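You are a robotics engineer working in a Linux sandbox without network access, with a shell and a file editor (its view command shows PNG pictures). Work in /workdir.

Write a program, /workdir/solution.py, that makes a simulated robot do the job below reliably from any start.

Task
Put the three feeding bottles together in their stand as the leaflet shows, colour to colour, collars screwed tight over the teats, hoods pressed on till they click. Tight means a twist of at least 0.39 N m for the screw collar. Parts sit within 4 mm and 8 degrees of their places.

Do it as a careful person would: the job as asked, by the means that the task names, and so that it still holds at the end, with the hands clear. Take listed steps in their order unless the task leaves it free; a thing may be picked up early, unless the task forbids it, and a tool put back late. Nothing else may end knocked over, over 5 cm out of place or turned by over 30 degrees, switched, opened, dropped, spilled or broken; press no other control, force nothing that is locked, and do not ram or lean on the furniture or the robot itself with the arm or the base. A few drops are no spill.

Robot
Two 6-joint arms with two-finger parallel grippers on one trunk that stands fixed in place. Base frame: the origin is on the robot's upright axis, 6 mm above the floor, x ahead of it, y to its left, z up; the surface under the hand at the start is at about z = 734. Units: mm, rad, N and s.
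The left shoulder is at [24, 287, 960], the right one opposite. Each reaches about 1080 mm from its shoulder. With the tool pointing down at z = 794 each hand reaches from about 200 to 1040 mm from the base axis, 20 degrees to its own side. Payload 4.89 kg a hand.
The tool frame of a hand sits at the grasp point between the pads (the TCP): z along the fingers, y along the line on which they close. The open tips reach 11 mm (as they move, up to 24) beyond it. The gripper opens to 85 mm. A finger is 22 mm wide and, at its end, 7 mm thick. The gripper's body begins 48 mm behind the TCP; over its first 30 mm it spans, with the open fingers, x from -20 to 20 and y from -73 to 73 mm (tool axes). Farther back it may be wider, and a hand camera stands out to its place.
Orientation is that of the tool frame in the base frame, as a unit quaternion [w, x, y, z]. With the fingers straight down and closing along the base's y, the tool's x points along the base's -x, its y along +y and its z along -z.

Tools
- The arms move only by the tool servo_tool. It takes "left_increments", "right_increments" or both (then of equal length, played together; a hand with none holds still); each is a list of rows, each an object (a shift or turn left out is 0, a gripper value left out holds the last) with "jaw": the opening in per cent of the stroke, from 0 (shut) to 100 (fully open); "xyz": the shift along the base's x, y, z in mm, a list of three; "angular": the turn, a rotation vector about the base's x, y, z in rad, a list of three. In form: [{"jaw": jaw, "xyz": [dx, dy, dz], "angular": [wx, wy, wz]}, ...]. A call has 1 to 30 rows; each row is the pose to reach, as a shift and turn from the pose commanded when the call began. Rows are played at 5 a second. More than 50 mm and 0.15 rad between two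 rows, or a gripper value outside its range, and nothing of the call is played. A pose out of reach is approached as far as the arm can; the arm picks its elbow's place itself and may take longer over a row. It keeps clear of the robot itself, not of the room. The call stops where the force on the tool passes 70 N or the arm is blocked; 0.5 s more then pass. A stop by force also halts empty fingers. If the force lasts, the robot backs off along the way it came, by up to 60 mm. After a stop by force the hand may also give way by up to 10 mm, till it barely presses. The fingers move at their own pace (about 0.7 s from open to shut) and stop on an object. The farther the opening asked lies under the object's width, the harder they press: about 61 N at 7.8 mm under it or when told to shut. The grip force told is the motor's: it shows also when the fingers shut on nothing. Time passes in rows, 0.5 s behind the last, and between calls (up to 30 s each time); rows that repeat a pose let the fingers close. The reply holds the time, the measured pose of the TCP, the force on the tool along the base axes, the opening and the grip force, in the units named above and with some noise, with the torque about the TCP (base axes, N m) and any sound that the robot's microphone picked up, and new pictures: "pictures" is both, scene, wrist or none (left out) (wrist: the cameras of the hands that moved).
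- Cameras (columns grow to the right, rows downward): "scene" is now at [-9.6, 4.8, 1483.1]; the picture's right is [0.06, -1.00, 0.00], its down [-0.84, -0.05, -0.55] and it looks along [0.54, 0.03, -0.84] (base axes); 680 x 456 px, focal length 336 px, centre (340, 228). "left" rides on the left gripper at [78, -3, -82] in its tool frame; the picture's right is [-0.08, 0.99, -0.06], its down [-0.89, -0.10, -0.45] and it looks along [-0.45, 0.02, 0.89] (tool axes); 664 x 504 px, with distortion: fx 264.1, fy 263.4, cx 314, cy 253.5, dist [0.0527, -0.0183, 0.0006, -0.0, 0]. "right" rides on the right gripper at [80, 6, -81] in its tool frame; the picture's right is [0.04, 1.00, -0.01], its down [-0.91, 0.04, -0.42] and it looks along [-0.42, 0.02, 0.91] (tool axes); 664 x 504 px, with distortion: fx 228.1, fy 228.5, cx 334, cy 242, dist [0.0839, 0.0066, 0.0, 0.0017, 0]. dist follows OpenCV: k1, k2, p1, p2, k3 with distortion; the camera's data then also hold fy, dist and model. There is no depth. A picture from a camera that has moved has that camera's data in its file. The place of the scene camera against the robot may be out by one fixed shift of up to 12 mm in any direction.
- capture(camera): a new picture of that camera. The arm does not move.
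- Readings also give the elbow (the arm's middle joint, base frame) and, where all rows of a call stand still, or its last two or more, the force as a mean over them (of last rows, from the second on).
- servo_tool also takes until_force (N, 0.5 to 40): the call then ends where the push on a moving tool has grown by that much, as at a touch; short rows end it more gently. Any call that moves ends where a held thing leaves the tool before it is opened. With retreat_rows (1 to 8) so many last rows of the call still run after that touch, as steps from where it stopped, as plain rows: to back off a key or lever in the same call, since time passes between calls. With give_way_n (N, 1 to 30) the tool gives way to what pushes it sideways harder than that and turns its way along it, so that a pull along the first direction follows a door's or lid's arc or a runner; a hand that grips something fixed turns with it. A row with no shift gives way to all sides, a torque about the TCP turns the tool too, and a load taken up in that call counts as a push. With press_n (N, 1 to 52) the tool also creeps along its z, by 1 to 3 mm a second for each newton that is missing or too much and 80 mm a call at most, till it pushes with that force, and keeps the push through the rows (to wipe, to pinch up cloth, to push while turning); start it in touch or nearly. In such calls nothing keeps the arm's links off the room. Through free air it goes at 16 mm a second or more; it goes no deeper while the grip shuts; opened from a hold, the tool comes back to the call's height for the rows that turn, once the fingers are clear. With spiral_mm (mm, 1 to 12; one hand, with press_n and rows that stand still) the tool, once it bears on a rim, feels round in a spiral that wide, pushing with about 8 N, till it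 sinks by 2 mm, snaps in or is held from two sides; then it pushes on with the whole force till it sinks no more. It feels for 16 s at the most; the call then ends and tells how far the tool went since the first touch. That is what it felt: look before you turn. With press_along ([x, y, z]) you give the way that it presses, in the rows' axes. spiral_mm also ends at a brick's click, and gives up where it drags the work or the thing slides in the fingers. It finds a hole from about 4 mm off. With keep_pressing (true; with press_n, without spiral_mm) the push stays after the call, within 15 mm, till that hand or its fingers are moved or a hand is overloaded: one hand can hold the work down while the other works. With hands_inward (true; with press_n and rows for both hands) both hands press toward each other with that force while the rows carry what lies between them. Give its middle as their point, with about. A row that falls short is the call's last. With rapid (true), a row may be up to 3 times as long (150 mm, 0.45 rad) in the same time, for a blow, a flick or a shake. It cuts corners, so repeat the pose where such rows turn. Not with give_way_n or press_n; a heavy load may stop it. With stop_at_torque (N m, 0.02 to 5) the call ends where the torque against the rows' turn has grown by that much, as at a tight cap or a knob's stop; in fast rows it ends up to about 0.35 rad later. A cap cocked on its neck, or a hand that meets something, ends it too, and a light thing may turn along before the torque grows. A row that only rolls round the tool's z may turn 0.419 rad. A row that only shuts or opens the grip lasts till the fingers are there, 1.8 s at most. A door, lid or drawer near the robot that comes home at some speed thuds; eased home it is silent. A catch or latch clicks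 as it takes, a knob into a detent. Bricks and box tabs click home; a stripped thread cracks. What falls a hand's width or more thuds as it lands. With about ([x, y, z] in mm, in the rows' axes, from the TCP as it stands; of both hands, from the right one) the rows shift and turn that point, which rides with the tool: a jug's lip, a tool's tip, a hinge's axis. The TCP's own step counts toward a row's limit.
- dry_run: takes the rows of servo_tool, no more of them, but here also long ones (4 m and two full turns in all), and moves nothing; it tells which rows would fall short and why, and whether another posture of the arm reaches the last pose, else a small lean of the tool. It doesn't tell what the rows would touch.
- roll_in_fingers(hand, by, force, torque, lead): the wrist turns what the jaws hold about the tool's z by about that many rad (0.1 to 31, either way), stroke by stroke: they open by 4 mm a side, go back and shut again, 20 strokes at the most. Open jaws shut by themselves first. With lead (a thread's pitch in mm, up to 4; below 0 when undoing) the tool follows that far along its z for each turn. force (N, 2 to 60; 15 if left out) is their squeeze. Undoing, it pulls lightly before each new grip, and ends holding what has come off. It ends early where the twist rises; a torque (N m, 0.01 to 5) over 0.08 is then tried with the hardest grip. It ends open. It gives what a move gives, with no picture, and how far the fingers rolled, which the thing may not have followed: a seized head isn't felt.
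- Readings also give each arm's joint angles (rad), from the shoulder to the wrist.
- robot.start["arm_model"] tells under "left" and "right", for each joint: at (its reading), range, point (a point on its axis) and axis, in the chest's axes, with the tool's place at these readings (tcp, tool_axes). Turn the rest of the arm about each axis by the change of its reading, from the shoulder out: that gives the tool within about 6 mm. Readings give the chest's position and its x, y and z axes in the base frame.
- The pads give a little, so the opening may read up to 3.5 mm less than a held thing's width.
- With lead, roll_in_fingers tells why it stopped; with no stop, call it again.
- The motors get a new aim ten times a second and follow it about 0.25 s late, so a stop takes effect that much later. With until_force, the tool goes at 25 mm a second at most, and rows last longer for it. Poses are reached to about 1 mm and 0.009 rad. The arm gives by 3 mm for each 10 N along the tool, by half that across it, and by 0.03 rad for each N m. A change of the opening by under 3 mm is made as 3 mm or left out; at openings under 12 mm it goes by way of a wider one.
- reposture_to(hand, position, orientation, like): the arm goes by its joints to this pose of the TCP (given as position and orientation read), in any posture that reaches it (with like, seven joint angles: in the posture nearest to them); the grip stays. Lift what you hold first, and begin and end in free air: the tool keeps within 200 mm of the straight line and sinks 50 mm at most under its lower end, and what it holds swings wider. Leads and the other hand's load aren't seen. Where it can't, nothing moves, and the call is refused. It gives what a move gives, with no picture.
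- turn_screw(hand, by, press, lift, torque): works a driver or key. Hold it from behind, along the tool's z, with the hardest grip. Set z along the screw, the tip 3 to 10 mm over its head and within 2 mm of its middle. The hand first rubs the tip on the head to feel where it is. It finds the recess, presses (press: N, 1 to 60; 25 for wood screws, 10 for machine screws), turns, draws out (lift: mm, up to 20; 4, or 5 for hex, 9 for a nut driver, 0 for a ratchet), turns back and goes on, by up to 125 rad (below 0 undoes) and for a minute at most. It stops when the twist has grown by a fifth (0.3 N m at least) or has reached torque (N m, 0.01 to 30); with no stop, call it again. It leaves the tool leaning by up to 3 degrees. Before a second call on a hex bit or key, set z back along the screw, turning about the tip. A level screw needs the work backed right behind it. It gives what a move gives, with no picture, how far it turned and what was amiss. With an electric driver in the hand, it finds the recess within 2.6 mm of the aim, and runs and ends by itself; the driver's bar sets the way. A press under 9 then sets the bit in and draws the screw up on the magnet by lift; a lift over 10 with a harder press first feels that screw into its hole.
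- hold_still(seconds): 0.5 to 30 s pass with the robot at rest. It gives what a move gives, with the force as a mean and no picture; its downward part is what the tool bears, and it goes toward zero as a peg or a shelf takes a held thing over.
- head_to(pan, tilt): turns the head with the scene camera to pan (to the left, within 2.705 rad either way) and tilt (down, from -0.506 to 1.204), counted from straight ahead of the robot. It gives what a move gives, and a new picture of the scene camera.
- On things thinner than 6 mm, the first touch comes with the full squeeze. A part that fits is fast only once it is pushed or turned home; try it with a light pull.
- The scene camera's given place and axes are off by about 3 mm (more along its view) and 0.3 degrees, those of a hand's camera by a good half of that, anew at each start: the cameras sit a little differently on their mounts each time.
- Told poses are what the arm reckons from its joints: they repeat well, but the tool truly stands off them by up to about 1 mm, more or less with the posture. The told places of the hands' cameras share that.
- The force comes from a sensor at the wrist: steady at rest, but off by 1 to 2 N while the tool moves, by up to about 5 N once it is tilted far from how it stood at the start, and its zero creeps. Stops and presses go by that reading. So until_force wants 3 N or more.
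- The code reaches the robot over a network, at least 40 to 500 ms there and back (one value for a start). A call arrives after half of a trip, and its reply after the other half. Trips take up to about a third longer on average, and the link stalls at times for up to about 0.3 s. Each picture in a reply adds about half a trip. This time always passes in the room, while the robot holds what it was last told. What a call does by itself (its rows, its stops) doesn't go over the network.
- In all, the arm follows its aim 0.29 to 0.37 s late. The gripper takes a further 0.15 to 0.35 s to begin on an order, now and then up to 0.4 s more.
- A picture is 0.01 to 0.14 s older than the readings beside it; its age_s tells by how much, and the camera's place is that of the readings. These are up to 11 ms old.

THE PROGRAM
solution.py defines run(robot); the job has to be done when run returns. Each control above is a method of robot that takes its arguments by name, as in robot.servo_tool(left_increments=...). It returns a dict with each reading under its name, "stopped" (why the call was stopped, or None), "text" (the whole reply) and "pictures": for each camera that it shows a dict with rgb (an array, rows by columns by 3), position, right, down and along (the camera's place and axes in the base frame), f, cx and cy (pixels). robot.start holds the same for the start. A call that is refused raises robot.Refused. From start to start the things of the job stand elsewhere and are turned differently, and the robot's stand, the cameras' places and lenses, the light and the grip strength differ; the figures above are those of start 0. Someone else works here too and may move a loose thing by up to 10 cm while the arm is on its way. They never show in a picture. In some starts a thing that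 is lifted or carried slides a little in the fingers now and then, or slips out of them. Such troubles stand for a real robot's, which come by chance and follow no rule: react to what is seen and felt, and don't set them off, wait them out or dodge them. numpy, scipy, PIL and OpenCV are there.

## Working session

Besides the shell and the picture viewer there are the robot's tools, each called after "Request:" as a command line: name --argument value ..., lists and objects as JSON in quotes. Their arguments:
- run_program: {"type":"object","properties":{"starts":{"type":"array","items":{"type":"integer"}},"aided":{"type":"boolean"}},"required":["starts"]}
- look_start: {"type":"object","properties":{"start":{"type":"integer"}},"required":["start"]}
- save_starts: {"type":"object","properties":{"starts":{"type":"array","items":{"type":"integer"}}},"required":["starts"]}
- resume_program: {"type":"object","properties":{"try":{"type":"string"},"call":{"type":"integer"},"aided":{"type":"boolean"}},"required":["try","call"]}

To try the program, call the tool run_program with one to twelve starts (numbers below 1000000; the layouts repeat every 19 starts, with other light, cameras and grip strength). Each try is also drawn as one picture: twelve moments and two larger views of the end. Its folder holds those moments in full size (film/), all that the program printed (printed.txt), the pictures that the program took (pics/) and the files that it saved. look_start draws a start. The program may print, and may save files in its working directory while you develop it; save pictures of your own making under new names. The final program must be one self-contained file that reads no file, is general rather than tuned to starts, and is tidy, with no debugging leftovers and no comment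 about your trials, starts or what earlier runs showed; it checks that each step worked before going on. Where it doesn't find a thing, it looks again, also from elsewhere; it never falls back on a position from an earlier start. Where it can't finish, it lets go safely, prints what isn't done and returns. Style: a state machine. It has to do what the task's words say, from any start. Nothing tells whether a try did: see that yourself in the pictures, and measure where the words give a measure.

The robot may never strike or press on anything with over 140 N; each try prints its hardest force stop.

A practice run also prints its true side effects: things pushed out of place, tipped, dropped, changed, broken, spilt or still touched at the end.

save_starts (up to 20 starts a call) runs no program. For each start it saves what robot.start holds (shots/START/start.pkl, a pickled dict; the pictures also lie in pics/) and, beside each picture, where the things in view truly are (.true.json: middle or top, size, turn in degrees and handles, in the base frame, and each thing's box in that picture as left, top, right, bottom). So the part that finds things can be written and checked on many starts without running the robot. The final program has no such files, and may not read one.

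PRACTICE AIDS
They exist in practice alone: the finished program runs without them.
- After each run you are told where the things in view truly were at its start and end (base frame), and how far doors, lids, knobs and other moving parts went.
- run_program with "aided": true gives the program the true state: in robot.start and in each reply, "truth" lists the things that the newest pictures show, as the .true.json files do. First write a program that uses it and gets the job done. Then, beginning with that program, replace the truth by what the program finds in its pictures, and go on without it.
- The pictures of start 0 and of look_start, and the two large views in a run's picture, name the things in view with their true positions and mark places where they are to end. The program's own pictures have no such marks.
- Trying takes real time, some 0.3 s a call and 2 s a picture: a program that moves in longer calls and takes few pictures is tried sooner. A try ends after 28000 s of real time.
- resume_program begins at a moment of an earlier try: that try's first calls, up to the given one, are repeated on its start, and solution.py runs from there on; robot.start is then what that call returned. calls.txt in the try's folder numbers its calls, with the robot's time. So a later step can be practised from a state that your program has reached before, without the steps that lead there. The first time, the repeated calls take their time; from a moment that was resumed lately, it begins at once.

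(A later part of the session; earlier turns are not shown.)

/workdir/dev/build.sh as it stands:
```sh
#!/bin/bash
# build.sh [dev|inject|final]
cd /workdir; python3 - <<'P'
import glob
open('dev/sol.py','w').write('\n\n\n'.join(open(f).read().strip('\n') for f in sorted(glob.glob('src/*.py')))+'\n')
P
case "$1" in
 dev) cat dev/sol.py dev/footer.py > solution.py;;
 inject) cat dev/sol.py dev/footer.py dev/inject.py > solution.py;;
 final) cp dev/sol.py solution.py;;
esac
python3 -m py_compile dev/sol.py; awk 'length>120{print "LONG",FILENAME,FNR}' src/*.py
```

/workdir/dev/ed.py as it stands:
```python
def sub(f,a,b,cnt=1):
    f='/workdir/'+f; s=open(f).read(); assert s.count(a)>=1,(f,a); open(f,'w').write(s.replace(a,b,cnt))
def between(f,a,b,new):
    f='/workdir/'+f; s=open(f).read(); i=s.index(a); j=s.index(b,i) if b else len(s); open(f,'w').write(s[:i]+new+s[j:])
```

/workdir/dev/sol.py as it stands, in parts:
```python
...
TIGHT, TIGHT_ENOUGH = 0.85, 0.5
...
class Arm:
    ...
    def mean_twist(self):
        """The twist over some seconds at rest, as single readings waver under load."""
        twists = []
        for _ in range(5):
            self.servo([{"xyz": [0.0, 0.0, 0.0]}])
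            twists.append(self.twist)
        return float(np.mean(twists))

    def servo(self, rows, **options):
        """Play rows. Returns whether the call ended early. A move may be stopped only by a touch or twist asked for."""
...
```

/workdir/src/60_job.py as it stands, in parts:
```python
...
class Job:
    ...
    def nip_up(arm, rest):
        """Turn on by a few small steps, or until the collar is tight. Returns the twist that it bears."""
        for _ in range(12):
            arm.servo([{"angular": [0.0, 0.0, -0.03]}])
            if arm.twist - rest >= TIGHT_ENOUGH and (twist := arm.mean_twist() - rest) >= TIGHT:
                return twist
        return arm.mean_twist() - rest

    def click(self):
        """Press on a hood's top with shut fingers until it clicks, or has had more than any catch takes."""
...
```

```bash
cd /workdir && cat runs/031_*/exp.txt; echo; cat runs/032_*/exp.txt; bash dev/build.sh dev
```

```text
start t1001 j7 -1.246 yaw -74.8 z 862.0 mean 0.00 sd 0.00 collar [(107.0, 849.0)] bottle [(59.0, 800.0)] rel 48.0
waited t1097 j7 -1.246 yaw -74.8 z 862.0 mean -0.01 sd 0.01 collar [(107.0, 849.0)] bottle [(59.0, 800.0)] rel 48.0
gripped t1107 j7 -1.254 yaw -74.3 z 862.0 mean -0.27 sd 0.47 collar [(107.0, 849.0)] bottle [(59.0, 800.0)] rel 48.0
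fw 0.030 first 0.50 Txy [-0.88, 0.99] F [0.0, 4.0, 0.9] t1112 j7 -1.220 yaw -76.4 z 862.0 mean 1.34 sd 0.30 collar [(105.0, 849.0)] bottle [(58.0, 800.0)] rel 47.0
bk -0.010 first 0.54 Txy [-0.09, 0.07] F [2.4, 2.2, -0.2] t1116 j7 -1.243 yaw -75.1 z 862.0 mean 0.76 sd 0.20 collar [(106.0, 849.0)] bottle [(59.0, 800.0)] rel 47.0
bk -0.050 first -1.17 Txy [-0.53, 0.58] F [-2.4, 1.1, 4.0] t1120 j7 -1.277 yaw -73.1 z 862.0 mean -0.96 sd 0.04 collar [(107.0, 849.0)] bottle [(60.0, 800.0)] rel 47.0
bk -0.090 first -0.89 Txy [-1.06, 0.75] F [0.6, 3.3, -0.8] t1124 j7 -1.314 yaw -71.0 z 862.0 mean -0.04 sd 0.33 collar [(109.0, 849.0)] bottle [(61.0, 800.0)] rel 48.0
bk -0.130 first -1.04 Txy [-0.84, 0.86] F [-1.4, 1.2, 4.9] t1128 j7 -1.353 yaw -68.7 z 862.0 mean 0.59 sd 0.23 collar [(111.0, 849.0)] bottle [(61.0, 800.0)] rel 50.0
bk -0.170 first -0.82 Txy [-1.11, 0.74] F [0.3, 2.5, -0.1] t1132 j7 -1.394 yaw -66.4 z 862.0 mean -0.38 sd 0.29 collar [(114.0, 849.0)] bottle [(61.0, 800.0)] rel 53.0
bk -0.210 first -0.73 Txy [-0.83, 0.64] F [-2.6, 0.6, 5.2] t1137 j7 -1.438 yaw -63.9 z 861.9 mean -0.16 sd 0.59 collar [(116.0, 849.0)] bottle [(61.0, 800.0)] rel 55.0
bk -0.250 first -0.60 Txy [-1.25, 0.79] F [1.4, 3.2, 0.4] t1141 j7 -1.478 yaw -61.6 z 861.9 mean 0.09 sd 0.38 collar [(118.0, 849.0)] bottle [(61.0, 800.0)] rel 57.0
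bk -0.290 first -0.56 Txy [-1.36, 0.62] F [0.3, 3.2, 0.6] t1145 j7 -1.518 yaw -59.3 z 861.8 mean -0.35 sd 0.04 collar [(121.0, 849.0)] bottle [(61.0, 800.0)] rel 60.0
bk -0.330 first -0.47 Txy [-0.94, 0.53] F [-2.0, 1.1, 4.3] t1149 j7 -1.556 yaw -57.1 z 861.9 mean 0.18 sd 0.39 collar [(123.0, 849.0)] bottle [(61.0, 800.0)] rel 62.0
bk -0.370 first -0.07 Txy [0.23, 0.45] F [3.7, 3.3, 0.5] t1153 j7 -1.599 yaw -54.7 z 861.8 mean 0.06 sd 0.02 collar [(125.0, 849.0)] bottle [(60.0, 800.0)] rel 65.0

start t1130 j7 1.223 yaw 223.5 z 857.2 mean 0.01 sd 0.00 collar [(-155.0, 843.0)] bottle [(-13.0, 796.0)] rel 218.0
waited t1226 j7 1.223 yaw 223.5 z 857.2 mean 0.01 sd 0.01 collar [(-155.0, 843.0)] bottle [(-13.0, 796.0)] rel 218.0
gripped t1235 j7 1.222 yaw 223.5 z 857.4 mean 0.04 sd 0.20 collar [(-155.0, 843.0)] bottle [(-13.0, 796.0)] rel 218.0
fw 0.030 first 0.30 Txy [-0.15, -0.37] F [-1.1, -0.4, 0.5] t1240 j7 1.204 yaw 222.4 z 857.5 mean 0.35 sd 0.05 collar [(-157.0, 843.0)] bottle [(-15.0, 796.0)] rel 218.0
fw 0.060 first 0.69 Txy [0.14, 0.27] F [-0.6, -0.7, 1.5] t1246 j7 1.179 yaw 220.9 z 857.5 mean 0.62 sd 0.13 collar [(-158.0, 843.0)] bottle [(-16.0, 796.0)] rel 218.0
fw 0.090 first 0.81 Txy [-0.27, -0.12] F [-0.3, 0.3, 0.4] t1251 j7 1.156 yaw 219.6 z 857.5 mean 0.79 sd 0.13 collar [(-159.0, 843.0)] bottle [(-17.0, 796.0)] rel 218.0
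fw 0.120 first 1.02 Txy [-0.14, -0.01] F [-0.9, -1.6, 0.1] t1256 j7 1.127 yaw 218.0 z 857.6 mean 0.85 sd 0.05 collar [(-161.0, 843.0)] bottle [(-18.0, 796.0)] rel 217.0
fw 0.150 first 0.90 Txy [-0.02, -0.03] F [-1.0, -1.9, 0.5] t1261 j7 1.094 yaw 216.2 z 857.6 mean 0.76 sd 0.12 collar [(-163.0, 843.0)] bottle [(-20.0, 796.0)] rel 217.0
fw 0.180 first 0.95 Txy [-0.02, 0.01] F [-0.8, -1.3, 0.4] t1266 j7 1.066 yaw 214.4 z 857.8 mean 0.79 sd 0.08 collar [(-164.0, 843.0)] bottle [(-21.0, 796.0)] rel 217.0
fw 0.210 first 1.02 Txy [-0.07, -0.05] F [-1.7, -2.2, 0.6] t1272 j7 1.038 yaw 212.9 z 857.9 mean 0.90 sd 0.05 collar [(-166.0, 843.0)] bottle [(-22.0, 796.0)] rel 216.0
fw 0.240 first 1.14 Txy [-0.09, 0.0] F [-3.1, -1.6, 1.3] t1277 j7 1.007 yaw 211.2 z 857.8 mean 0.86 sd 0.15 collar [(-168.0, 843.0)] bottle [(-23.0, 796.0)] rel 215.0
fw 0.270 first 1.09 Txy [0.09, 0.01] F [-2.1, -1.5, 1.3] t1282 j7 0.983 yaw 209.7 z 857.8 mean 0.92 sd 0.12 collar [(-169.0, 843.0)] bottle [(-23.0, 796.0)] rel 214.0
fw 0.300 first 1.24 Txy [-0.03, -0.01] F [-3.3, -1.4, 0.6] t1287 j7 0.954 yaw 208.1 z 857.8 mean 1.15 sd 0.06 collar [(-170.0, 843.0)] bottle [(-24.0, 796.0)] rel 214.0
bk 0.260 first 0.35 Txy [-0.11, -0.02] F [-2.6, -0.7, 0.8] t1291 j7 0.967 yaw 209.0 z 857.7 mean 0.25 sd 0.12 collar [(-169.0, 843.0)] bottle [(-23.0, 796.0)] rel 214.0
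bk 0.220 first -0.30 Txy [0.02, 0.3] F [-1.1, 0.5, 1.8] t1296 j7 0.991 yaw 210.3 z 857.7 mean -0.23 sd 0.10 collar [(-168.0, 843.0)] bottle [(-22.0, 796.0)] rel 214.0
bk 0.180 first -0.85 Txy [-0.29, -0.14] F [-1.7, 1.2, 0.9] t1300 j7 1.019 yaw 211.8 z 857.7 mean -0.69 sd 0.16 collar [(-167.0, 843.0)] bottle [(-21.0, 796.0)] rel 214.0
bk 0.140 first -0.95 Txy [0.06, 0.02] F [-2.0, 0.4, 1.1] t1304 j7 1.059 yaw 214.1 z 857.8 mean -0.82 sd 0.08 collar [(-166.0, 843.0)] bottle [(-21.0, 796.0)] rel 215.0
bk 0.100 first -0.85 Txy [-0.12, -0.01] F [-0.3, 1.3, 1.0] t1308 j7 1.099 yaw 216.4 z 857.7 mean -0.68 sd 0.04 collar [(-165.0, 843.0)] bottle [(-21.0, 796.0)] rel 216.0
bk 0.060 first -0.81 Txy [-0.09, 0.02] F [0.0, 1.4, 1.0] t1312 j7 1.141 yaw 218.9 z 857.7 mean -0.57 sd 0.10 collar [(-164.0, 843.0)] bottle [(-21.0, 796.0)] rel 217.0
bk 0.020 first -0.87 Txy [-0.06, -0.08] F [-0.5, 1.1, 0.6] t1317 j7 1.177 yaw 221.0 z 857.8 mean -0.67 sd 0.15 collar [(-163.0, 843.0)] bottle [(-21.0, 796.0)] rel 218.0
bk -0.020 first -1.02 Txy [0.22, 0.16] F [-1.0, 2.6, 1.8] t1321 j7 1.216 yaw 223.1 z 857.8 mean -0.88 sd 0.07 collar [(-161.0, 843.0)] bottle [(-20.0, 796.0)] rel 219.0
bk -0.060 first -1.21 Txy [0.06, 0.08] F [-0.4, 3.3, 1.1] t1325 j7 1.255 yaw 225.4 z 857.8 mean -0.86 sd 0.17 collar [(-159.0, 843.0)] bottle [(-19.0, 796.0)] rel 220.0
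bk -0.100 first -1.22 Txy [-0.05, 0.12] F [-0.9, 2.7, 0.6] t1329 j7 1.295 yaw 227.6 z 857.8 mean -0.90 sd 0.08 collar [(-157.0, 843.0)] bottle [(-18.0, 796.0)] rel 221.0
```

```bash
cd /workdir/dev && python3 - <<'P'
from ed import *
between('src/60_job.py','    def nip_up(arm, rest):','    def click(self)','''    def nip_up(arm, rest):
        """Turn on in small steps until the collar is tight. Returns that twist, or else what the last steps bore."""
        twists = []
        for _ in range(12):
            arm.servo([{"angular": [0.0, 0.0, -0.03]}])
            twists.append((arm.mean_twist() if arm.twist - rest >= TIGHT_ENOUGH else arm.twist) - rest)
            if twists[-1] >= TIGHT:
                return twists[-1]
        return float(np.median(twists[-5:]))

''')
P
bash build.sh dev; cd ..
grep -E "^(19[5-9]|20[0-9]|21[0-9]|22[0-3]) " runs/030_start617/log.txt | cut -c1-200; echo; grep -E "^(17[6-9]|18[0-9]|19[0-9]|20[0-7]) " runs/030_start611/log.txt | cut -c1-200
```

```text
195 t439    . r 3   [ 618.  -447.9  828.6] F [ 0.5 -0.1  0.2] Tz -0.01 g 68.3 0.0 j7 -0.03
196 t440    . r 1  {'pictures': 'wrist'} [ 618.4 -447.8  828.9] F [0.  0.  0.2] Tz 0.0 g 68.0 0.0 j7 -0.03
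196 t440 pose pink collar [ 633.2 -454.1  756.6] tilt 0.0  0.93
197 t442    . r 3   [ 632.9 -453.1  831.7] F [-0.4  0.3  0.7] Tz 0.0 g 68.3 0.0 j7 -0.031
198 t446    . r 13  {'until_force': 6.0} [ 632.9 -453.2  767.9] F [0.2 0.1 0.6] Tz 0.0 g 68.0 0.1 j7 -0.031
199 t448    . r 1 jaw  [ 633.2 -453.4  768.2] F [0.4 0.3 0.4] Tz 0.0 g 55.1 94.8 j7 -0.031
199 t448 gripped pitch 0 55.1 [-0.1 -0.  23.5] [-0.  0. -1.]
200 t449    . r 2   [ 632.9 -453.3  793.4] F [ 0.4 -0.2 -0.1] Tz -0.01 g 55.1 94.1 j7 -0.031
200 t449 == SEAT collar pink right
201 t453    . r 17   [643.3 159.5 935.8] F [ 0.2 -0.2  0.8] Tz 0.01 g 55.1 94.5 j7 -0.389
202 t454    . r 1  {'pictures': 'wrist'} [643.4 159.  935.4] F [-0.4  0.1  0. ] Tz 0.0 g 55.1 94.4 j7 -0.389
202 t454 stand [628.5  19.1 744.7] 0.91
202 t454 locate pink bottle [612.6 111.  799.4] tilt 0.0  shift [-0.2  1.2  0. ] 0.74
202 t454 locate amber teat [612.8 110.7 865.7] tilt 0.0  shift [0.1 0.9 0. ] 1.0
202 t454 inhand (array([ 1.7, -0.1, -0.8]), 'pitch 1.2', '', '0.80')
203 t456    . r 4   [612.9 112.3 938.1] F [ 0.5  0.6 -0.3] Tz 0.01 g 55.1 94.3 j7 -0.417
204 t460    . r 12  {'until_force': 6.0} [613.  112.4 881.1] F [ 0.  -0.2  0.2] Tz 0.02 g 55.1 94.5 j7 -0.417
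205 t460    . r 1  {'pictures': 'wrist'} [613.1 112.4 881.4] F [-0.2 -0.4  0.1] Tz 0.02 g 55.1 94.0 j7 -0.417
205 t460 slid False 0.64 
206 t463    . r 13  {'until_force': 4.0} [613.4 113.  875. ] F [0.  0.1 0.9] Tz 0.0 g 55.1 94.4 j7 -0.417 TOUCH
207 t480    . r 3  {'press_n': 9, 'spiral_mm': 3} [611.6 112.4 874.8] F [ 2.4 -0.5  7.3] Tz 0.01 g 55.1 93.8 j7 -0.422 the right tool went since the first touch: [-1.6, -0.4, -0.1]
207 t480 lowered False [-1.6  0.4  8.8] 
208 t481    . r 3   [610.6 112.2 910.9] F [ 0.1  0.2 -0.3] Tz 0.01 g 55.1 94.1 j7 -0.407
209 t483    . r 3   [643.5 161.5 934.3] F [ 0.  -0.3  0.3] Tz -0.01 g 55.1 94.5 j7 -0.389
210 t484    . r 1  {'pictures': 'wrist'} [643.5 161.5 933.9] F [ 0.  -0.7  0.5] Tz 0.0 g 55.1 94.6 j7 -0.389
210 t484 stand [628.3  19.1 744.7] 0.84
210 t484 locate pink bottle [612.5 110.8 799.4] tilt 0.0  shift [0. 1. 0.] 0.77
210 t484 locate amber teat [612.6 110.3 865.7] tilt 0.0  shift [0.1 0.5 0. ] 1.0
210 t484 inhand (array([ 0.7,  0.1, -0.4]), 'pitch 1.8', '', '0.81')
211 t486    . r 4   [613.5 112.5 937.6] F [-0.3  0.3  0.3] Tz 0.01 g 55.1 94.3 j7 -0.426
212 t489    . r 12  {'until_force': 6.0} [613.5 112.6 880.2] F [ 0.   0.2 -0.2] Tz 0.04 g 55.1 94.8 j7 -0.424
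213 t490    . r 1  {'pictures': 'wrist'} [613.5 112.7 880.4] F [-0.1  0.1  0. ] Tz 0.04 g 55.1 94.5 j7 -0.424
213 t490 slid False 0.72 
214 t492    . r 13  {'until_force': 4.0} [613.7 112.7 875.3] F [-0.3  0.2  1.3] Tz 0.01 g 55.1 94.1 j7 -0.424 TOUCH
215 t509    . r 3  {'press_n': 9, 'spiral_mm': 3} [612.7 112.7 875. ] F [ 1.  -0.4  7.4] Tz 0.0 g 55.1 94.0 j7 -0.428 the right tool went since the first touch: [-1.3, -0.2, -0.1]
215 t509 lowered False [-0.8  0.7  9.4] 
216 t510    . r 3   [611.7 112.3 911.2] F [ 0.4 -0.1 -0.3] Tz -0.01 g 55.1 94.2 j7 -0.412
217 t512    . r 3   [644.5 162.2 933.8] F [0.  0.1 0.1] Tz 0.0 g 55.1 93.6 j7 -0.389
218 t513    . r 1  {'pictures': 'wrist'} [644.7 162.2 933.5] F [ 0.1  0.1 -0.1] Tz 0.01 g 55.1 94.2 j7 -0.389
218 t513 stand [628.4  19.3 744.7] 0.81
218 t513 locate pink bottle [612.3 111.4 799.4] tilt 0.0  shift [-0.4  1.4  0. ] 0.74
218 t513 locate amber teat [612.2 110.8 865.7] tilt 0.0  shift [-0.5  0.8  0. ] 1.0
218 t513 inhand (array([0.1, 0. , 0. ]), 'pitch 2.2', '', '0.79')
219 t514    . r 4   [613.4 112.6 936.9] F [ 0.6 -0.2  0.2] Tz 0.01 g 55.1 94.6 j7 -0.422
220 t518    . r 12  {'until_force': 6.0} [613.1 112.8 880.9] F [ 0.1  0.2 -0.1] Tz 0.0 g 55.1 94.1 j7 -0.422
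221 t520    . r 13  {'until_force': 4.0} [613.2 112.9 875.2] F [0.4 0.3 0.8] Tz 0.01 g 55.1 94.2 j7 -0.422 TOUCH
222 t537    . r 3  {'press_n': 9, 'spiral_mm': 3} [612.  114.2 875. ] F [ 1.1 -1.8  9.4] Tz 0.03 g 55.1 94.2 j7 -0.415 the right tool went since the first touch: [-1.2, 1.3, 0.0]
222 t537 lowered False [-1.1  1.8  9.3] 
223 t538    . r 3   [610.5 114.8 910.5] F [ 0.2  0.  -0.4] Tz -0.02 g 55.1 94.3 j7 -0.41
223 t538 !! SETBACK the pink collar does not go in
223 t538 == RECOVER collar pink right
223 t538 == INSPECT collar pink right

176 t492    . l 10   [450.2 -11.  852.6] F [-0.2  0.5  0.6] Tz 0.02 g 55.6 0.1 j7 0.073
177 t493    . l 1  {'pictures': 'wrist'} [450.3 -11.1 852.8] F [-0.2  0.4  0.6] Tz 0.03 g 55.6 0.1 j7 0.073
178 t494    . l 3   [387.3  25.4 852.8] F [0.  0.2 0. ] Tz 0.0 g 55.6 0.0 j7 0.086
179 t496    . l 1  {'pictures': 'wrist'} [387.2  25.4 853. ] F [0.1 0.2 0.3] Tz 0.0 g 55.6 0.0 j7 0.086
179 t496 pose amber teat [399.6  18.4 768.7] tilt 0.0  1.00
180 t498    . l 3   [400.5  18.3 833.7] F [-0.1  0.5  0.5] Tz 0.02 g 55.6 0.1 j7 0.082
181 t501    . l 12  {'until_force': 6.0} [400.   17.6 777.7] F [-0.4  0.4  0.6] Tz 0.02 g 55.6 0.1 j7 0.082
182 t503    . l 1 jaw  [400.   17.5 777.7] F [-0.4  0.4  0.5] Tz 0.02 g 34.8 0.0 j7 0.082
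183 t504    . l 1 jaw  [399.9  17.5 778.2] F [-0.4  0.5  0.8] Tz 0.01 g 23.7 23.3 j7 0.082
183 t504 gripped pitch 0 23.7 [ 0.8  0.  33.7] [-0. -0. -1.]
184 t505    . l 2   [401.   16.9 803.2] F [-0.1  0.8 -0.1] Tz 0.0 g 22.9 30.3 j7 0.082
184 t505 == SEAT teat blue left
185 t509    . l 10   [ 609.6 -158.6  953.4] F [-0.2  0.9  0. ] Tz 0.0 g 22.9 30.5 j7 -0.105
186 t510    . l 1  {'pictures': 'wrist'} [ 609.5 -158.4  953.7] F [-0.4  0.5  0.4] Tz 0.01 g 22.9 30.2 j7 -0.103
186 t510 stand [ 561.6 -121.8  744.5] 0.91
186 t510 locate blue bottle [ 564.3 -117.4  800.4] tilt 0.0  shift [-0.8  0.5  0. ] 0.99
186 t510 inhand (array([-0. ,  0.1,  9.3]), 'pitch 0.3', '', '0.62')
187 t512    . l 4   [ 565.4 -118.   919.3] F [-0.3  0.7  0.2] Tz 0.01 g 22.9 30.3 j7 -0.112
188 t514    . l 4  {'until_force': 6.0} [ 565.5 -118.3  902.2] F [-0.6  0.7  0.6] Tz 0.02 g 22.9 30.3 j7 -0.112
189 t515    . l 1  {'pictures': 'wrist'} [ 565.4 -118.3  902.3] F [-0.5  0.7  0.5] Tz 0.03 g 22.9 30.1 j7 -0.112
189 t515 slid False 0.39 
190 t518    . l 13  {'until_force': 4.0} [ 565.6 -118.9  877.7] F [-0.4  0.6  3.3] Tz 0.03 g 22.9 30.6 j7 -0.112
191 t536    . l 3  {'press_n': 9, 'spiral_mm': 3} [ 564.  -119.1  877.9] F [2.2 0.6 6.2] Tz 0.01 g 23.1 30.8 j7 -0.119 the left tool went since the first touch: [-1.7, -0.3, 0.4]
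191 t536 lowered False [-0.7 -1.2 -9.3] 
192 t538    . l 3   [ 562.7 -118.8  914.8] F [0.  0.4 0.5] Tz -0.01 g 22.9 30.2 j7 -0.103
193 t539    . l 4   [ 607.1 -157.   963.5] F [-0.1  0.8  0.8] Tz 0.01 g 22.9 29.9 j7 -0.103
194 t540    . l 1  {'pictures': 'wrist'} [ 607.2 -157.2  962.7] F [-0.3  1.   0.2] Tz 0.0 g 22.9 30.6 j7 -0.103
194 t540 stand [ 562.  -122.   744.5] 0.92
194 t540 locate blue bottle [ 564.8 -118.1  800.4] tilt 0.0  shift [-0.8  0.1  0. ] 0.99
194 t540 inhand (array([0. , 0. , 0.7]), 'pitch 0.3', '', '0.63')
195 t543    . l 4   [ 564.5 -118.3  919.8] F [0.  0.5 0.7] Tz 0.01 g 22.9 29.9 j7 -0.108
196 t544    . l 4  {'until_force': 6.0} [ 564.7 -118.7  902.5] F [-0.5  0.6  0.4] Tz 0.02 g 22.9 30.2 j7 -0.108
197 t545    . l 1  {'pictures': 'wrist'} [ 564.7 -118.7  902.6] F [-0.1  0.5  0.5] Tz 0.03 g 22.9 30.2 j7 -0.108
197 t545 slid False 0.29 
198 t549    . l 13  {'until_force': 4.0} [ 564.6 -118.8  877.9] F [-0.3  0.6  2.3] Tz 0.02 g 22.9 30.6 j7 -0.108
199 t567    . l 3  {'press_n': 9, 'spiral_mm': 3} [ 564.1 -120.3  877.6] F [1.6 2.2 8.6] Tz 0.02 g 23.1 30.7 j7 -0.108 the left tool went since the first touch: [-0.7, -0.9, -0.2]
199 t567 lowered False [ -1.1  -1.8 -10.3] 
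200 t568    . l 3   [ 562.7 -119.9  914.5] F [-0.1  0.6  0.3] Tz -0.02 g 22.9 30.5 j7 -0.093
201 t570    . l 4   [ 607.6 -158.8  964.7] F [-0.5  1.   0.6] Tz 0.0 g 22.9 31.1 j7 -0.094
202 t571    . l 1  {'pictures': 'wrist'} [ 607.9 -158.3  964. ] F [-0.3  0.6  0.3] Tz 0.0 g 22.9 30.2 j7 -0.094
202 t571 stand [ 561.8 -121.9  744.5] 0.92
202 t571 locate blue bottle [ 564.6 -119.1  800.4] tilt 0.0  shift [-0.7 -1.   0. ] 0.99
202 t571 inhand (array([0. , 0.6, 2.5]), 'pitch 0.3', '', '0.60')
203 t574    . l 4   [ 564.8 -120.3  922.3] F [0.1 0.4 0.4] Tz 0.01 g 22.9 31.0 j7 -0.101
204 t575    . l 4  {'until_force': 6.0} [ 564.6 -120.6  905. ] F [-0.3  0.5  0.4] Tz 0.02 g 23.1 30.8 j7 -0.101
205 t579    . l 13  {'until_force': 4.0} [ 564.6 -120.9  880. ] F [-0.2  0.7  0.5] Tz 0.02 g 23.1 30.9 j7 -0.101
206 t596    . l 3  {'press_n': 9, 'spiral_mm': 3} [ 563.9 -122.1  878. ] F [2.3 1.2 6.5] Tz 0.01 g 23.1 31.3 j7 -0.11 the left tool went since the first touch: [-1.1, -0.9, 0.4]
206 t596 lowered False [ -0.7  -2.1 -12.4] 
207 t598    . l 3   [ 562.4 -122.1  913.8] F [-0.2  0.8 -0.1] Tz -0.01 g 22.9 30.5 j7 -0.101
207 t598 !! SETBACK the amber teat does not go in
207 t598 == RECOVER teat blue left
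207 t598 == INSPECT teat blue left
```

```bash
cd /workdir && cat src/45_grasp.py && cat dev/v1.py && python3 dev/v1.py 030_start611 186 189
```

```text
# ---------------------------------------------------------------- grasps

def in_hand(part, hand):
    """The part in the tool's frame."""
    return replace(part, foot=hand.to_local(part.foot), axis=hand.axes @ part.axis)


def carried(load, hand):
    """A part given in the tool's frame, in the base frame."""
    return replace(load, foot=hand.to_base(load.foot), axis=load.axis @ hand.axes)


def fit_in_hand(load, view, way, amount, reaches):
    """The share of a load's outline that fits, and the load, from the guess that it has slid so much in this way.

    The rounded and shaded outline of a teat or a hood can only tell one way of sliding at a time.
    """
    hand, part = view.hand, carried(load, view.hand)
    squash = min(hand.gap / (29.2 * load.scale), 1.0) if load.kind == "teat" else 1.0
    spread = (way if load.kind in ("teat", "hood") else SLIDES.sum(axis=0)) + (0, 1, 0, 0, 0, 0)
    part, share = PartModel(part, hand.axes, part.foot, squash).fit([view], spread, reaches, amount * way)
    return share, in_hand(part, hand)


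def seen_in_hand(load, view):
    """The load as it now sits in the fingers, or None if the picture does not tell."""
    fits = []
    for (way, doubt), amount in product(zip(SLIDES, (0.0, 0.08, 0.11)), (0.0, -1.3, 1.3, -2.6, 2.6)):
        share, seen = fit_in_hand(load, view, way, amount, (8, 5, 3, 2, 2))
        fits.append((share - doubt - 0.02 * abs(amount), seen, way))
    _, seen, way = max(fits, key=first)
    share, seen = fit_in_hand(seen, view, way, 0.0, (4, 3, 2, 2))
    return seen if share > (0.3 if load.kind == "hood" else 0.4) else None


def has_slid(load, view):
    share, seen = fit_in_hand(load, view, SLIDES[0], 0.0, (6, 3, 2))
    return share < 0.25 or abs(seen.foot[0] - load.foot[0]) > 2 or abs(seen.foot[2] - load.foot[2]) > 3.5


def crosswise(load):
    return abs(load.axis[1]) > 0.5


def lengthwise(load):
    """Whether a load hangs along the fingers with its top towards the hand, as it must to be seated."""
    return load.axis[2] < -np.cos(0.3)


def upright_pitch(load):
    """The pitch of the hand at which its load is upright."""
    return float(np.arctan2(-load.axis[0], -load.axis[2]))


def delivering(load, foot, yaw, pitch=None):
    """The pose of the hand that brings its load's foot to a place, opened as for letting go."""
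    hand = Hand.at(foot, yaw, upright_pitch(load) if pitch is None else pitch, open_gap(load))
    return hand.shifted(foot - carried(load, hand).foot)


def open_gap(part):
    return 2 * part.radius + 13


def end_grasp(part, yaw, pitch=0.0):
    """The grasp along a part's axis, or nearly so: a bottle by its neck, a teat just over its flange."""
    height = {"bottle": 78 * part.scale + 8, "teat": 10 * part.scale + 9, "collar": 9.0, "hood": 14.0}[part.kind]
    hand = Hand.at(part.foot + height * part.axis, yaw, pitch, open_gap(part))
    return hand.shifted(FINGER_HALF_WIDTH * abs(hand.axes[0] @ part.axis) * part.axis - 14 * hand.axes[2])


def turning_grasp(collar, yaw):
    """The grasp for screwing a collar down to this place, high enough to clear the holding hand."""
    return end_grasp(collar, yaw).shifted(3 * UP)


def slanting_grasp(part, yaw, pitch):
    """A grasp at a slant to a part's axis, with the fingertips just clear of what the part rests on."""
    hand = Hand.at(part.foot, yaw, pitch, open_gap(part))
    height = {"bottle": 45 - 18 * part.axis @ hand.axes[2], "teat": 13.0, "collar": 9.0, "hood": 17.0}[part.kind]
    hand = hand.shifted(height * part.scale * part.axis)
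    back = max(6.0, (part.extent(-1) + 2.0 - hand.lowest_tip(1.3 * part.radius)) / np.cos(pitch))
    return hand.shifted(-back * hand.axes[2])


def pinches(part, yaws):
    """Grips from straight above, deep or with the very tips, that only serve to get a part into the open."""
    for yaw, depth in product(yaws, (8.0, -2.0)):
        along = abs(part.axis @ heading(yaw + np.pi / 2))
        width = 2 * part.radius * np.sqrt(max(1 - along ** 2, 0.0)) + part.height * along
        if width + 8 < FULL_GAP:
            yield Hand.at(part.middle + (finger_reach(width) - depth) * UP, yaw, gap=width + 8)


def setting_down_pitch(load):
    """The pitch at which to set a load down: upright if that can be, else on its side."""
    upright = 0.0 if crosswise(load) else upright_pitch(load)
    if abs(upright - np.clip(upright, *PITCH_RANGE)) > 0.4:
        upright -= np.sign(upright) * np.pi / 2
    return float(np.clip(upright, *PITCH_RANGE))


def grasps(part):
    """Ways to take a part, each with a cost for how far it is from setting the part upright with ease."""
    yaws = np.arange(0, 2 * np.pi, np.pi / 12)
    if part.tilt < 0.1:
        ways = [(end_grasp(part, yaw), 0.0) for yaw in yaws]
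        for yaw, sign in product(yaws[::2], (1, -1)):
            ways += [(end_grasp(part, yaw, 0.22 * sign), 30.0), (slanting_grasp(part, yaw, 0.5 * sign), 120.0)]
        return ways
    lean = np.arctan2(part.axis[1], part.axis[0])
    ways = [(hand, 50.0) for hand in pinches(part, lean + yaws) if part.extent(1) < hand.position[2] + 35]
    if part.tilt < 0.6:
        return ways + [(end_grasp(part, lean, -part.tilt), 0.0), (end_grasp(part, lean + np.pi, part.tilt), 0.0)]
    for yaw, pitch in product(yaws if part.tilt > 3.0 else (lean, lean + np.pi), np.linspace(*PITCH_RANGE, 15)):
        hand = slanting_grasp(part, yaw, pitch)
        load = in_hand(part, hand)
        final = setting_down_pitch(load)
        left = abs(upright_pitch(load) - final)
        ways.append((hand, 25 * left + 6 * (pitch + 0.2) ** 2 + 6 * (final + 0.2) ** 2))
    return ways
import sys; sys.path.insert(0,'/workdir/dev')
from lib import *
d='/workdir/runs/'+sys.argv[1]; V=run_views(d)
ims=[]
for n in sys.argv[2:]:
    m=load(V[int(n)]); im=m['pic']['rgb'][...,::-1].copy(); cv2.putText(im,n,(5,20),0,0.7,(0,255,255),2); ims.append(im)
sheet(ims,'/workdir/pics/v1.png',min(len(ims),2))
```

```bash
cd /workdir && cat src/20_view.py src/35_part.py
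```

```text
# ---------------------------------------------------------------- pictures

class View:
    """A picture with its camera's model, and with the hand that the camera rides on, if any."""

    def __init__(self, picture, hand=None, mount_error=np.zeros(6)):
        self.hand = hand
        self.told_position = np.array(picture["position"], float)
        self.told_axes = np.array([picture[k] for k in ("right", "down", "along")], float)
        self.position, self.axes = self.mounted(mount_error)
        self.focal = np.array([picture["f"], picture.get("fy", picture["f"])], float)
        self.centre = np.array([picture["cx"], picture["cy"]], float)
        self.distortion = np.array(picture.get("dist", np.zeros(5)), float)
        rgb = cv2.GaussianBlur(np.asarray(picture["rgb"], np.float32), (0, 0), 0.7)
        red, green, blue = cv2.split(rgb / self.grey_of(rgb))
        self.size = np.array(red.shape[::-1])
        self.light = (red + green + blue) / 3
        self.chroma = (red - (green + blue) / 2, (green - blue) * np.float32(0.866))
        self.channels = {"light": self.light, "dark": -self.light}
        self.tints = {}

    @staticmethod
    def grey_of(rgb):
        """The colour cast, taken from the commonest of the dull colours."""
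        pixels = rgb[::4, ::4].reshape(-1, 3)
        level = pixels.mean(axis=1)
        usable = (level > 35) & (pixels.max(axis=1) < 245)
        if not usable.any():
            return np.ones(3, np.float32)
        casts = pixels[usable] / level[usable, None]
        grey = np.median(casts, axis=0)
        for _ in range(4):
            spread = np.abs(casts - grey).sum(axis=1)
            grey = np.median(casts[spread <= np.quantile(spread, 0.6)], axis=0)
        return grey

    def mounted(self, error):
        """The camera's place and axes, given a shift and a turn in its own axes."""
        return (self.told_position + error[:3] @ self.told_axes,
                Rotation.from_rotvec(error[3:]).as_matrix().T @ self.told_axes)

    def project(self, points, mount_error=None):
        position, axes = (self.position, self.axes) if mount_error is None else self.mounted(mount_error)
        local = (points - position) @ axes.T
        depth = np.maximum(local[..., 2], 0.45 * np.hypot(local[..., 0], local[..., 1]) + 1e-6)
        x, y = local[..., 0] / depth, local[..., 1] / depth
        k1, k2, p1, p2, k3 = self.distortion
        r2 = x * x + y * y
        gain = np.where(depth > local[..., 2], 2.0, 1 + r2 * (k1 + r2 * (k2 + r2 * k3)))
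        bent = np.stack([x * gain + 2 * p1 * x * y + p2 * (r2 + 2 * x * x),
                         y * gain + 2 * p2 * x * y + p1 * (r2 + 2 * y * y)], axis=-1)
        return bent * self.focal + self.centre

    def on_level(self, pixel, z):
        """The point at height z that shows at this pixel."""
        plain = ((np.asarray(pixel, float) - self.centre) / self.focal).reshape(1, 1, 2)
        ray = np.append(cv2.undistortPoints(plain, np.eye(3), self.distortion), 1.0) @ self.axes
        return self.position + ray * (z - self.position[2]) / min(ray[2], -1e-3)

    def shows(self, pixels, margin=2.0):
        return ((pixels >= margin) & (pixels <= self.size - 1 - margin)).all(axis=-1)

    def hides(self, points):
        """Which of the points lie behind the camera's own gripper."""
        hidden = np.zeros(points.shape[:-1], bool)
        if self.hand is not None:
            eye, local = self.hand.to_local(self.position), self.hand.to_local(points)
            for x in (19.0, 11.0, 4.0, -4.0, -11.0):
                share = (eye[0] - x) / np.maximum(eye[0] - local[..., 0], 1e-6)
                _, y, z = np.moveaxis(eye + share[..., None] * (local - eye), -1, 0)
                out, back = np.abs(y) - self.hand.gap / 2, finger_reach(self.hand.gap) - z
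                finger = (back > (-2 if x < 12 else 32)) & (out > -1.5) & (out < 10 + 0.55 * back)
                hidden |= (share < 1) & (finger | (z < -50) & (out < 35))
        return hidden

    def sees(self, points):
        return self.shows(self.project(points)) & ~self.hides(points)

    def pixels_per_mm(self, point):
        return self.focal[0] / max((point - self.position) @ self.axes[2], 20.0)

    def channel(self, name):
        """Brightness, darkness, or the strength of one of the hues."""
        if name not in self.channels:
            c, s = np.float32(heading(np.radians(HUES[name]))[:2])
            a, b = self.chroma
            self.channels[name] = np.maximum(a * c + b * s - np.abs(b * c - a * s), -4)
        return self.channels[name]

    def tint(self, colour):
        """From 0 to 1, how plainly each pixel has this colour and no other."""
        if colour not in self.tints:
            strength = self.channel(colour)
            strongest = strength >= np.max([self.channel(other) for other in HUES], axis=0)
            full = 0.45 if colour == "amber" else 0.22
            self.tints[colour] = np.clip(1.25 * strength * strongest / (self.light + 15) / full - 0.25, 0, 1)
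        return self.tints[colour]

    def blobs(self, colour, z):
        """The middle pixels of the patches of this colour that could be a part at height z."""
        _, _, stats, middles = cv2.connectedComponentsWithStats(np.uint8(self.tint(colour) > 0.45))
        return [middle for middle, area in zip(middles[1:], stats[1:, cv2.CC_STAT_AREA])
                if area > 15 and 60 < area / self.pixels_per_mm(self.on_level(middle, z)) ** 2 < 12000]

    def sample(self, image, pixels, outside=0.0):
        pixels = np.asarray(pixels, np.float32)
        grid = pixels.reshape(len(pixels), -1, 2)
        values = cv2.remap(image, grid, None, cv2.INTER_LINEAR, borderValue=float(outside))
        return values.reshape(pixels.shape[:-1])

    def find_edges(self, channel, pixels, normals, reach):
        """Along each normal, how far off the channel falls most steeply, and how steeply.

        The edge of a hue counts only where that hue shows plainly just inside it.
        """
        steps = np.arange(-np.ceil(reach) - 1.5, np.ceil(reach) + 1.6, 0.5)
        lines = pixels[:, None] + steps[:, None] * normals[:, None]
        aside = normals[:, None, ::-1] * [1, -1]
        profile = sum(self.sample(self.channel(channel), lines + k * aside) for k in (-1, 0, 1)) / 3
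        fall, steps = (profile[:, :-4] - profile[:, 4:]) / 2, steps[2:-2]
        before, middle, after = fall[:, :-2], fall[:, 1:-1], fall[:, 2:]
        peaks = np.where((middle >= before) & (middle > after), middle, 0.0)
        best = np.argmax(peaks * (1 - 0.5 * (steps[1:-1] / steps[-1]) ** 2), axis=1)
        before, middle, after = (v[np.arange(len(best)), best] for v in (before, peaks, after))
        shift = np.clip(0.25 * (after - before) / np.maximum(2 * middle - before - after, 1e-3), -0.25, 0.25)
        offsets, valid = steps[best + 1] + shift, self.shows(lines[:, 0]) & self.shows(lines[:, -1])
        if channel in HUES:
            valid &= self.sample(self.tint(channel), pixels + (offsets[:, None] - 1.5) * normals) > 0.22
        return offsets, np.where(valid, middle, 0.0)


def correlate(image, pattern, window):
    """The normalised correlation with a pattern, within its window, at each place in an image."""
    image, window = np.float32(image), np.float32(window)
    pattern = np.float32(window * (pattern - (pattern * window).sum() / window.sum()))
    match, total, squares = (cv2.matchTemplate(a, b, cv2.TM_CCORR)
                             for a, b in ((image, pattern), (image, window), (image ** 2, window)))
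    variance = squares - total ** 2 / window.sum() + 0.01 * window.sum()
    return match / np.sqrt(variance * (pattern ** 2).sum() + 1e-6)


@dataclass
class Outline:
    """Edge points of a model, in its own frame, across which a channel falls off outwards."""
    channel: str
    points: np.ndarray
    tangents: np.ndarray
    outwards: np.ndarray
    steepness: float


def fit_outlines(model, views, start, spread, reaches):
    """Move a model's parameters until its outlines lie on the edges in the pictures.

    spread tells how far each parameter may stray from start (0 holds it), and reaches how
    many pixels away edges are sought in each round. Blur may swell or shrink the outlines
    by about the model's HALO, in pixels. Returns the parameters and the share of the
    outlines in view that ended on an edge.
    """
    values, spread = np.array(start, float), np.asarray(spread, float)
    free = np.flatnonzero(spread)
    share = 0.0
    for reach in reaches:
        slopes, offsets, weights, in_view = [], [], [], 0
        for view in views:
            for line in model.outlines(values, view):
                if len(line.points) == 0:
                    continue
                pixels = model.project(values, view, line.points)
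                along = model.project(values, view, line.points + 0.1 * line.tangents) - pixels
                out = model.project(values, view, line.points + 0.1 * line.outwards) - pixels
                normals = unit(along[:, ::-1] * [1, -1])
                normals *= np.sign((normals * out).sum(axis=1, keepdims=True))
                offset, steepness = view.find_edges(line.channel, pixels, normals, reach)
                nudged = [model.project(values + 1e-3 * spread * (np.arange(len(values)) == k), view, line.points)
                          for k in free]
                slopes.append(np.stack([((moved - pixels) * normals).sum(axis=1) / 1e-3 for moved in nudged], axis=1))
                offsets.append(offset)
                weights.append(np.clip(steepness / line.steepness - 0.5, 0.0, 1.0))
                in_view += view.shows(pixels, reach + 4).sum()
        if in_view < 8:
            return values, 0.0
        offsets, weights = np.concatenate(offsets), np.concatenate(weights)
        slopes = np.column_stack([np.vstack(slopes), np.full(len(offsets), model.HALO)])
        strayed = np.append((values - start)[free] / spread[free], 0.0)
        step = np.zeros(len(strayed))
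        for width in np.geomspace(reach, max(reach / 4, 0.5), 5):
            robust = weights / (1 + ((offsets - slopes @ step) / width) ** 2) ** 2
            step = np.linalg.solve((slopes.T * robust) @ slopes + np.eye(len(step)),
                                   (slopes.T * robust) @ offsets - strayed)
        values[free] += step[:-1] * spread[free]
        share = ((weights > 0.1) & (np.abs(offsets - slopes @ step) < 1.0)).sum() / in_view
    return values, min(float(share), 1.0)
@dataclass(eq=False)
class Part:
    """A part and its pose: the middle of its foot, and its axis from the foot to the top."""
    kind: str
    colour: str
    scale: float
    foot: np.ndarray
    axis: np.ndarray = field(default_factory=UP.copy)

    @property
    def shape(self):
        return SHAPES[self.kind]

    @property
    def radius(self):
        return self.scale * self.shape.radius

    @property
    def height(self):
        return self.scale * self.shape.height

    @property
    def middle(self):
        return self.foot + self.axis * self.height / 2

    @property
    def tilt(self):
        return float(np.arccos(np.clip(self.axis[2], -1, 1)))

    def extent(self, sign):
        """The height of its highest (1) or lowest (-1) point."""
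        reach = self.shape.corners @ [np.sin(self.tilt), sign * self.axis[2]]
        return self.foot[2] + sign * self.scale * reach.max()

    def resting(self, place, axis=UP):
        """The same part with its middle over a place, lying on that place's level."""
        turned = replace(self, foot=place - axis * self.height / 2, axis=axis)
        return replace(turned, foot=turned.foot + (place[2] - turned.extent(-1)) * UP)

    def settled(self, level):
        """The same part once it is let go on a level: upright if it leans but little, else lying."""
        tilts = np.radians(RESTING_TILTS[self.kind])
        tilt = 0.0 if self.tilt < 0.6 else tilts[np.abs(tilts - self.tilt).argmin()]
        axis = np.cos(tilt) * UP + np.sin(tilt) * unit(self.axis * [1, 1, 0])
        return self.resting(at_height(self.middle, level), axis)

    def axes(self):
        side = unit(np.cross(self.axis, np.eye(3)[np.abs(self.axis).argmin()]))
        return np.array([side, np.cross(self.axis, side), self.axis])

    def to_local(self, points):
        return (points - self.foot) @ self.axes().T / self.scale

    def distance(self, points):
        """How far the points are from the cylinder round the part."""
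        along = (points - self.middle) @ self.axis
        across = np.sqrt(np.abs(((points - self.middle) ** 2).sum(axis=-1) - along ** 2))
        return box_distance(np.stack([across - self.radius, np.abs(along) - self.height / 2], axis=-1))

    def spheres(self):
        """Small spheres along the rims of that cylinder."""
        ring = (self.radius - 5) * heading(np.arange(8) * np.pi / 4) @ self.axes()
        centres = np.vstack([self.foot + height * self.axis + ring for height in (5, self.height - 5)])
        return np.column_stack([centres, np.full(len(centres), 6.0)])


class PartModel:
    """A part's coloured outline. Parameters: a shift, and a turn about the pivot, in the given axes.

    squash is the share of its width, along the second of these axes, that a grip leaves it.
    Edges within core of its axis are left out, as where a teat fills a collar.
    """
    HALO = 0.7

    def __init__(self, part, axes=np.eye(3), pivot=None, squash=1.0, core=0.0):
        self.part, self.axes, self.core = part, axes, core
        self.pivot = part.middle if pivot is None else pivot
        self.squash = axes.T @ np.diag([1.0, squash, 1.0]) @ axes

    def turn(self, values):
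        return Rotation.from_rotvec(values[3:] @ self.axes).as_matrix()

    def moved(self, values, points):
        return (points - self.pivot) @ self.squash @ self.turn(values).T + self.pivot + values[:3] @ self.axes

    def posed(self, values):
        return replace(self.part, foot=self.moved(values, self.part.foot), axis=self.turn(values) @ self.part.axis)

    def outlines(self, values, view):
        part, own = self.part, self.part.axes()
        eye = (view.position - self.pivot - values[:3] @ self.axes) @ self.turn(values) @ np.linalg.inv(self.squash)
        width = min(2.5 / view.pixels_per_mm(part.middle), 4.0)
        points, tangents, outwards = part.shape.edges(part.to_local(eye + self.pivot), width)
        seen = np.hypot(points[:, 0], points[:, 1]) >= self.core
        points = part.foot + part.scale * points @ own
        seen &= ~view.hides(self.moved(values, points))
        return [Outline(part.colour, points[seen], tangents[seen] @ own, outwards[seen] @ own, 2.0)]

    def project(self, values, view, points):
        return view.project(self.moved(values, points))

    def fit(self, views, spread, reaches=(6, 4, 2, 2), start=np.zeros(6)):
        """The part as the pictures show it, and the share of its outline that fits."""
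        values, share = fit_outlines(self, views, start, spread, reaches)
        return self.posed(values), share


def fit_upright(part, views, rise=0.0):
    """A part in the stand as the pictures show it, and the share of its outline that fits."""
    return PartModel(part, core=20.0 * (part.kind == "collar")).fit(views, (4, 4, rise, 0, 0, 0), (8, 5, 3, 2))


def compare(part, view, slack=0.0):
    """How like the picture the part is, at the best place within slack on its level, and the part there."""
    cell = 2.5
    sight = unit(part.middle - view.position)
    across = unit(np.cross(sight, view.axes[1]))
    own, more = int((np.hypot(part.radius, part.height / 2) + 8) / cell), int(slack / cell)
    steps = cell * np.arange(-own - more, own + more + 1)
    grid = part.middle + np.stack(np.meshgrid(steps, steps), axis=-1) @ [across, np.cross(sight, across)]
    inner = grid[more:len(grid) - more, more:len(grid) - more]
    faces = part.shape.face_seen(part.to_local(view.position), part.to_local(inner).reshape(-1, 3))
    faces = faces.reshape(inner.shape[:2])
    seen = view.sees(inner)
    if seen[faces >= 0].sum() <= 0.7 * (faces >= 0).sum():
        return None, part
    window = cv2.dilate(np.uint8(faces >= 0), cv2.getStructuringElement(cv2.MORPH_ELLIPSE, (9, 9))) * seen
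    pattern = cv2.GaussianBlur(np.float32(np.isin(faces, part.shape.bands)), (0, 0), 0.6)
    tint = cv2.GaussianBlur(view.sample(view.tint(part.colour), view.project(grid)), (0, 0), 0.5)
    match = correlate(tint, pattern, window)
    row, column = np.unravel_index(match.argmax(), match.shape)
    middle = view.on_level(view.project(grid[row + own, column + own]), part.middle[2])
    return float(match.max()), replace(part, foot=part.foot + middle - part.middle)


def likeness(part, views):
    """How like the part is in the views that show it. The worst third may have it covered, and is left out."""
    scores = [compare(part, view)[0] for view in views if view.sees(part.middle)]
    scores = sorted(score for score in scores if score is not None)
    return float(np.mean(scores[len(scores) // 3:])) if len(scores) > 1 else 0.85 * sum(scores)


def resting_axes(kind):
    """The ways in which a part can lie, upright first, as one list of axes for each tilt."""
    return [[np.cos(tilt) * UP + np.sin(tilt) * heading(yaw)
             for yaw in np.linspace(0, 2 * np.pi, 12 if np.sin(tilt) > 0.1 else 1, endpoint=False)]
            for tilt in np.radians(RESTING_TILTS[kind])]


def poses_at(part, view, pixel, stand):
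    """Rough poses of a part that could show at this pixel: the best for each height and tilt."""
    for height, axes in product(RESTING_HEIGHTS, resting_axes(part.kind)):
        level, tries = stand.foot[2] + stand.scale * height, []
        for axis in axes:
            middle = view.on_level(pixel, part.resting(level * UP, axis).middle[2])
            if height == 0 or stand.under(middle):
                tries.append(compare(part.resting(at_height(middle, level), axis), view, part.height / 2.5))
        score, guess = max(tries, key=lambda one: one[0] or 0, default=(0, None))
        if (score or 0) > 0.55:
            yield guess


def sightings(wanted, views, stand, fitted):
    """Parts like the wanted ones, other than the fitted ones, with their likeness, the likeliest first."""
    table = stand.foot[2]
    blobs = [(view, colour, pixel) for view in views for colour in HUES
             if any(part.colour == colour for part in wanted) for pixel in view.blobs(colour, table + 25)]
    blobs.sort(key=lambda blob: abs(level_distance(blob[0].on_level(blob[2], table), blob[0].position) - 120))
    found = []
    for view, colour, pixel in blobs:
        ray = np.linspace(view.on_level(pixel, table), view.on_level(pixel, table + 160), 40)
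        sure = [part for score, part in found if score > 0.87]
        met = [part for part in sure + fitted if part.colour == colour and part.distance(ray).min() < 2]
        if not on_table(ray[0]) or any(part in sure for part in met):
            continue
        kinds = {part.kind for part in wanted if part.colour == colour} - {part.kind for part in met}
        for kind in sorted(kinds):
            for guess in poses_at(Part(kind, colour, stand.scale, ray[0]), view, pixel, stand):
                showing = [other for other in views if other.sees(guess.middle)]
                guess, _ = PartModel(guess).fit(showing, LEANING if stand.under(guess.middle) else RESTING, (6, 3, 2))
                found.append((likeness(guess, showing), guess))
    return sorted((one for one in found if one[0] > 0.6), key=first, reverse=True)


def find_parts(wanted, views, stand, fitted):
    """The likeliest sighting of each wanted part, no two of them in one place, and whether all are sure."""
    missing, parts, least = [(part.kind, part.colour) for part in wanted], [], 1.0
    for score, part in sightings(wanted, views, stand, fitted):
        if (part.kind, part.colour) in missing and all(other.distance(part.middle) > 5 for other in parts):
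            missing.remove((part.kind, part.colour))
            parts, least = parts + [part], score
    return parts, not missing and least > 0.8


def closest_pose(rough, views, stand):
    """The pose that fits close views of a part best, however it lies, or None if the last view doesn't bear it out."""
    guesses = [part for _, part in sightings([rough], views, stand, [])]
    fits = []
    for guess in [rough] + [part for part in guesses if level_distance(part.middle, rough.middle) < 35][:6]:
        resting, share = PartModel(guess).fit(views, RESTING, (8, 4, 2, 2))
        fits.append((share + 0.1, resting))
        leaning, share = PartModel(resting).fit(views, LEANING, (8, 6, 4, 2, 2))
        fits.append((share, leaning))
    share, part = max(fits, key=first)
    if part.tilt < 0.1:
        part = replace(part, foot=part.middle - part.height / 2 * UP, axis=UP)
    return part if share > 0.5 and PartModel(part).fit(views[-1:], RESTING, (2,))[1] > 0.35 else None
```

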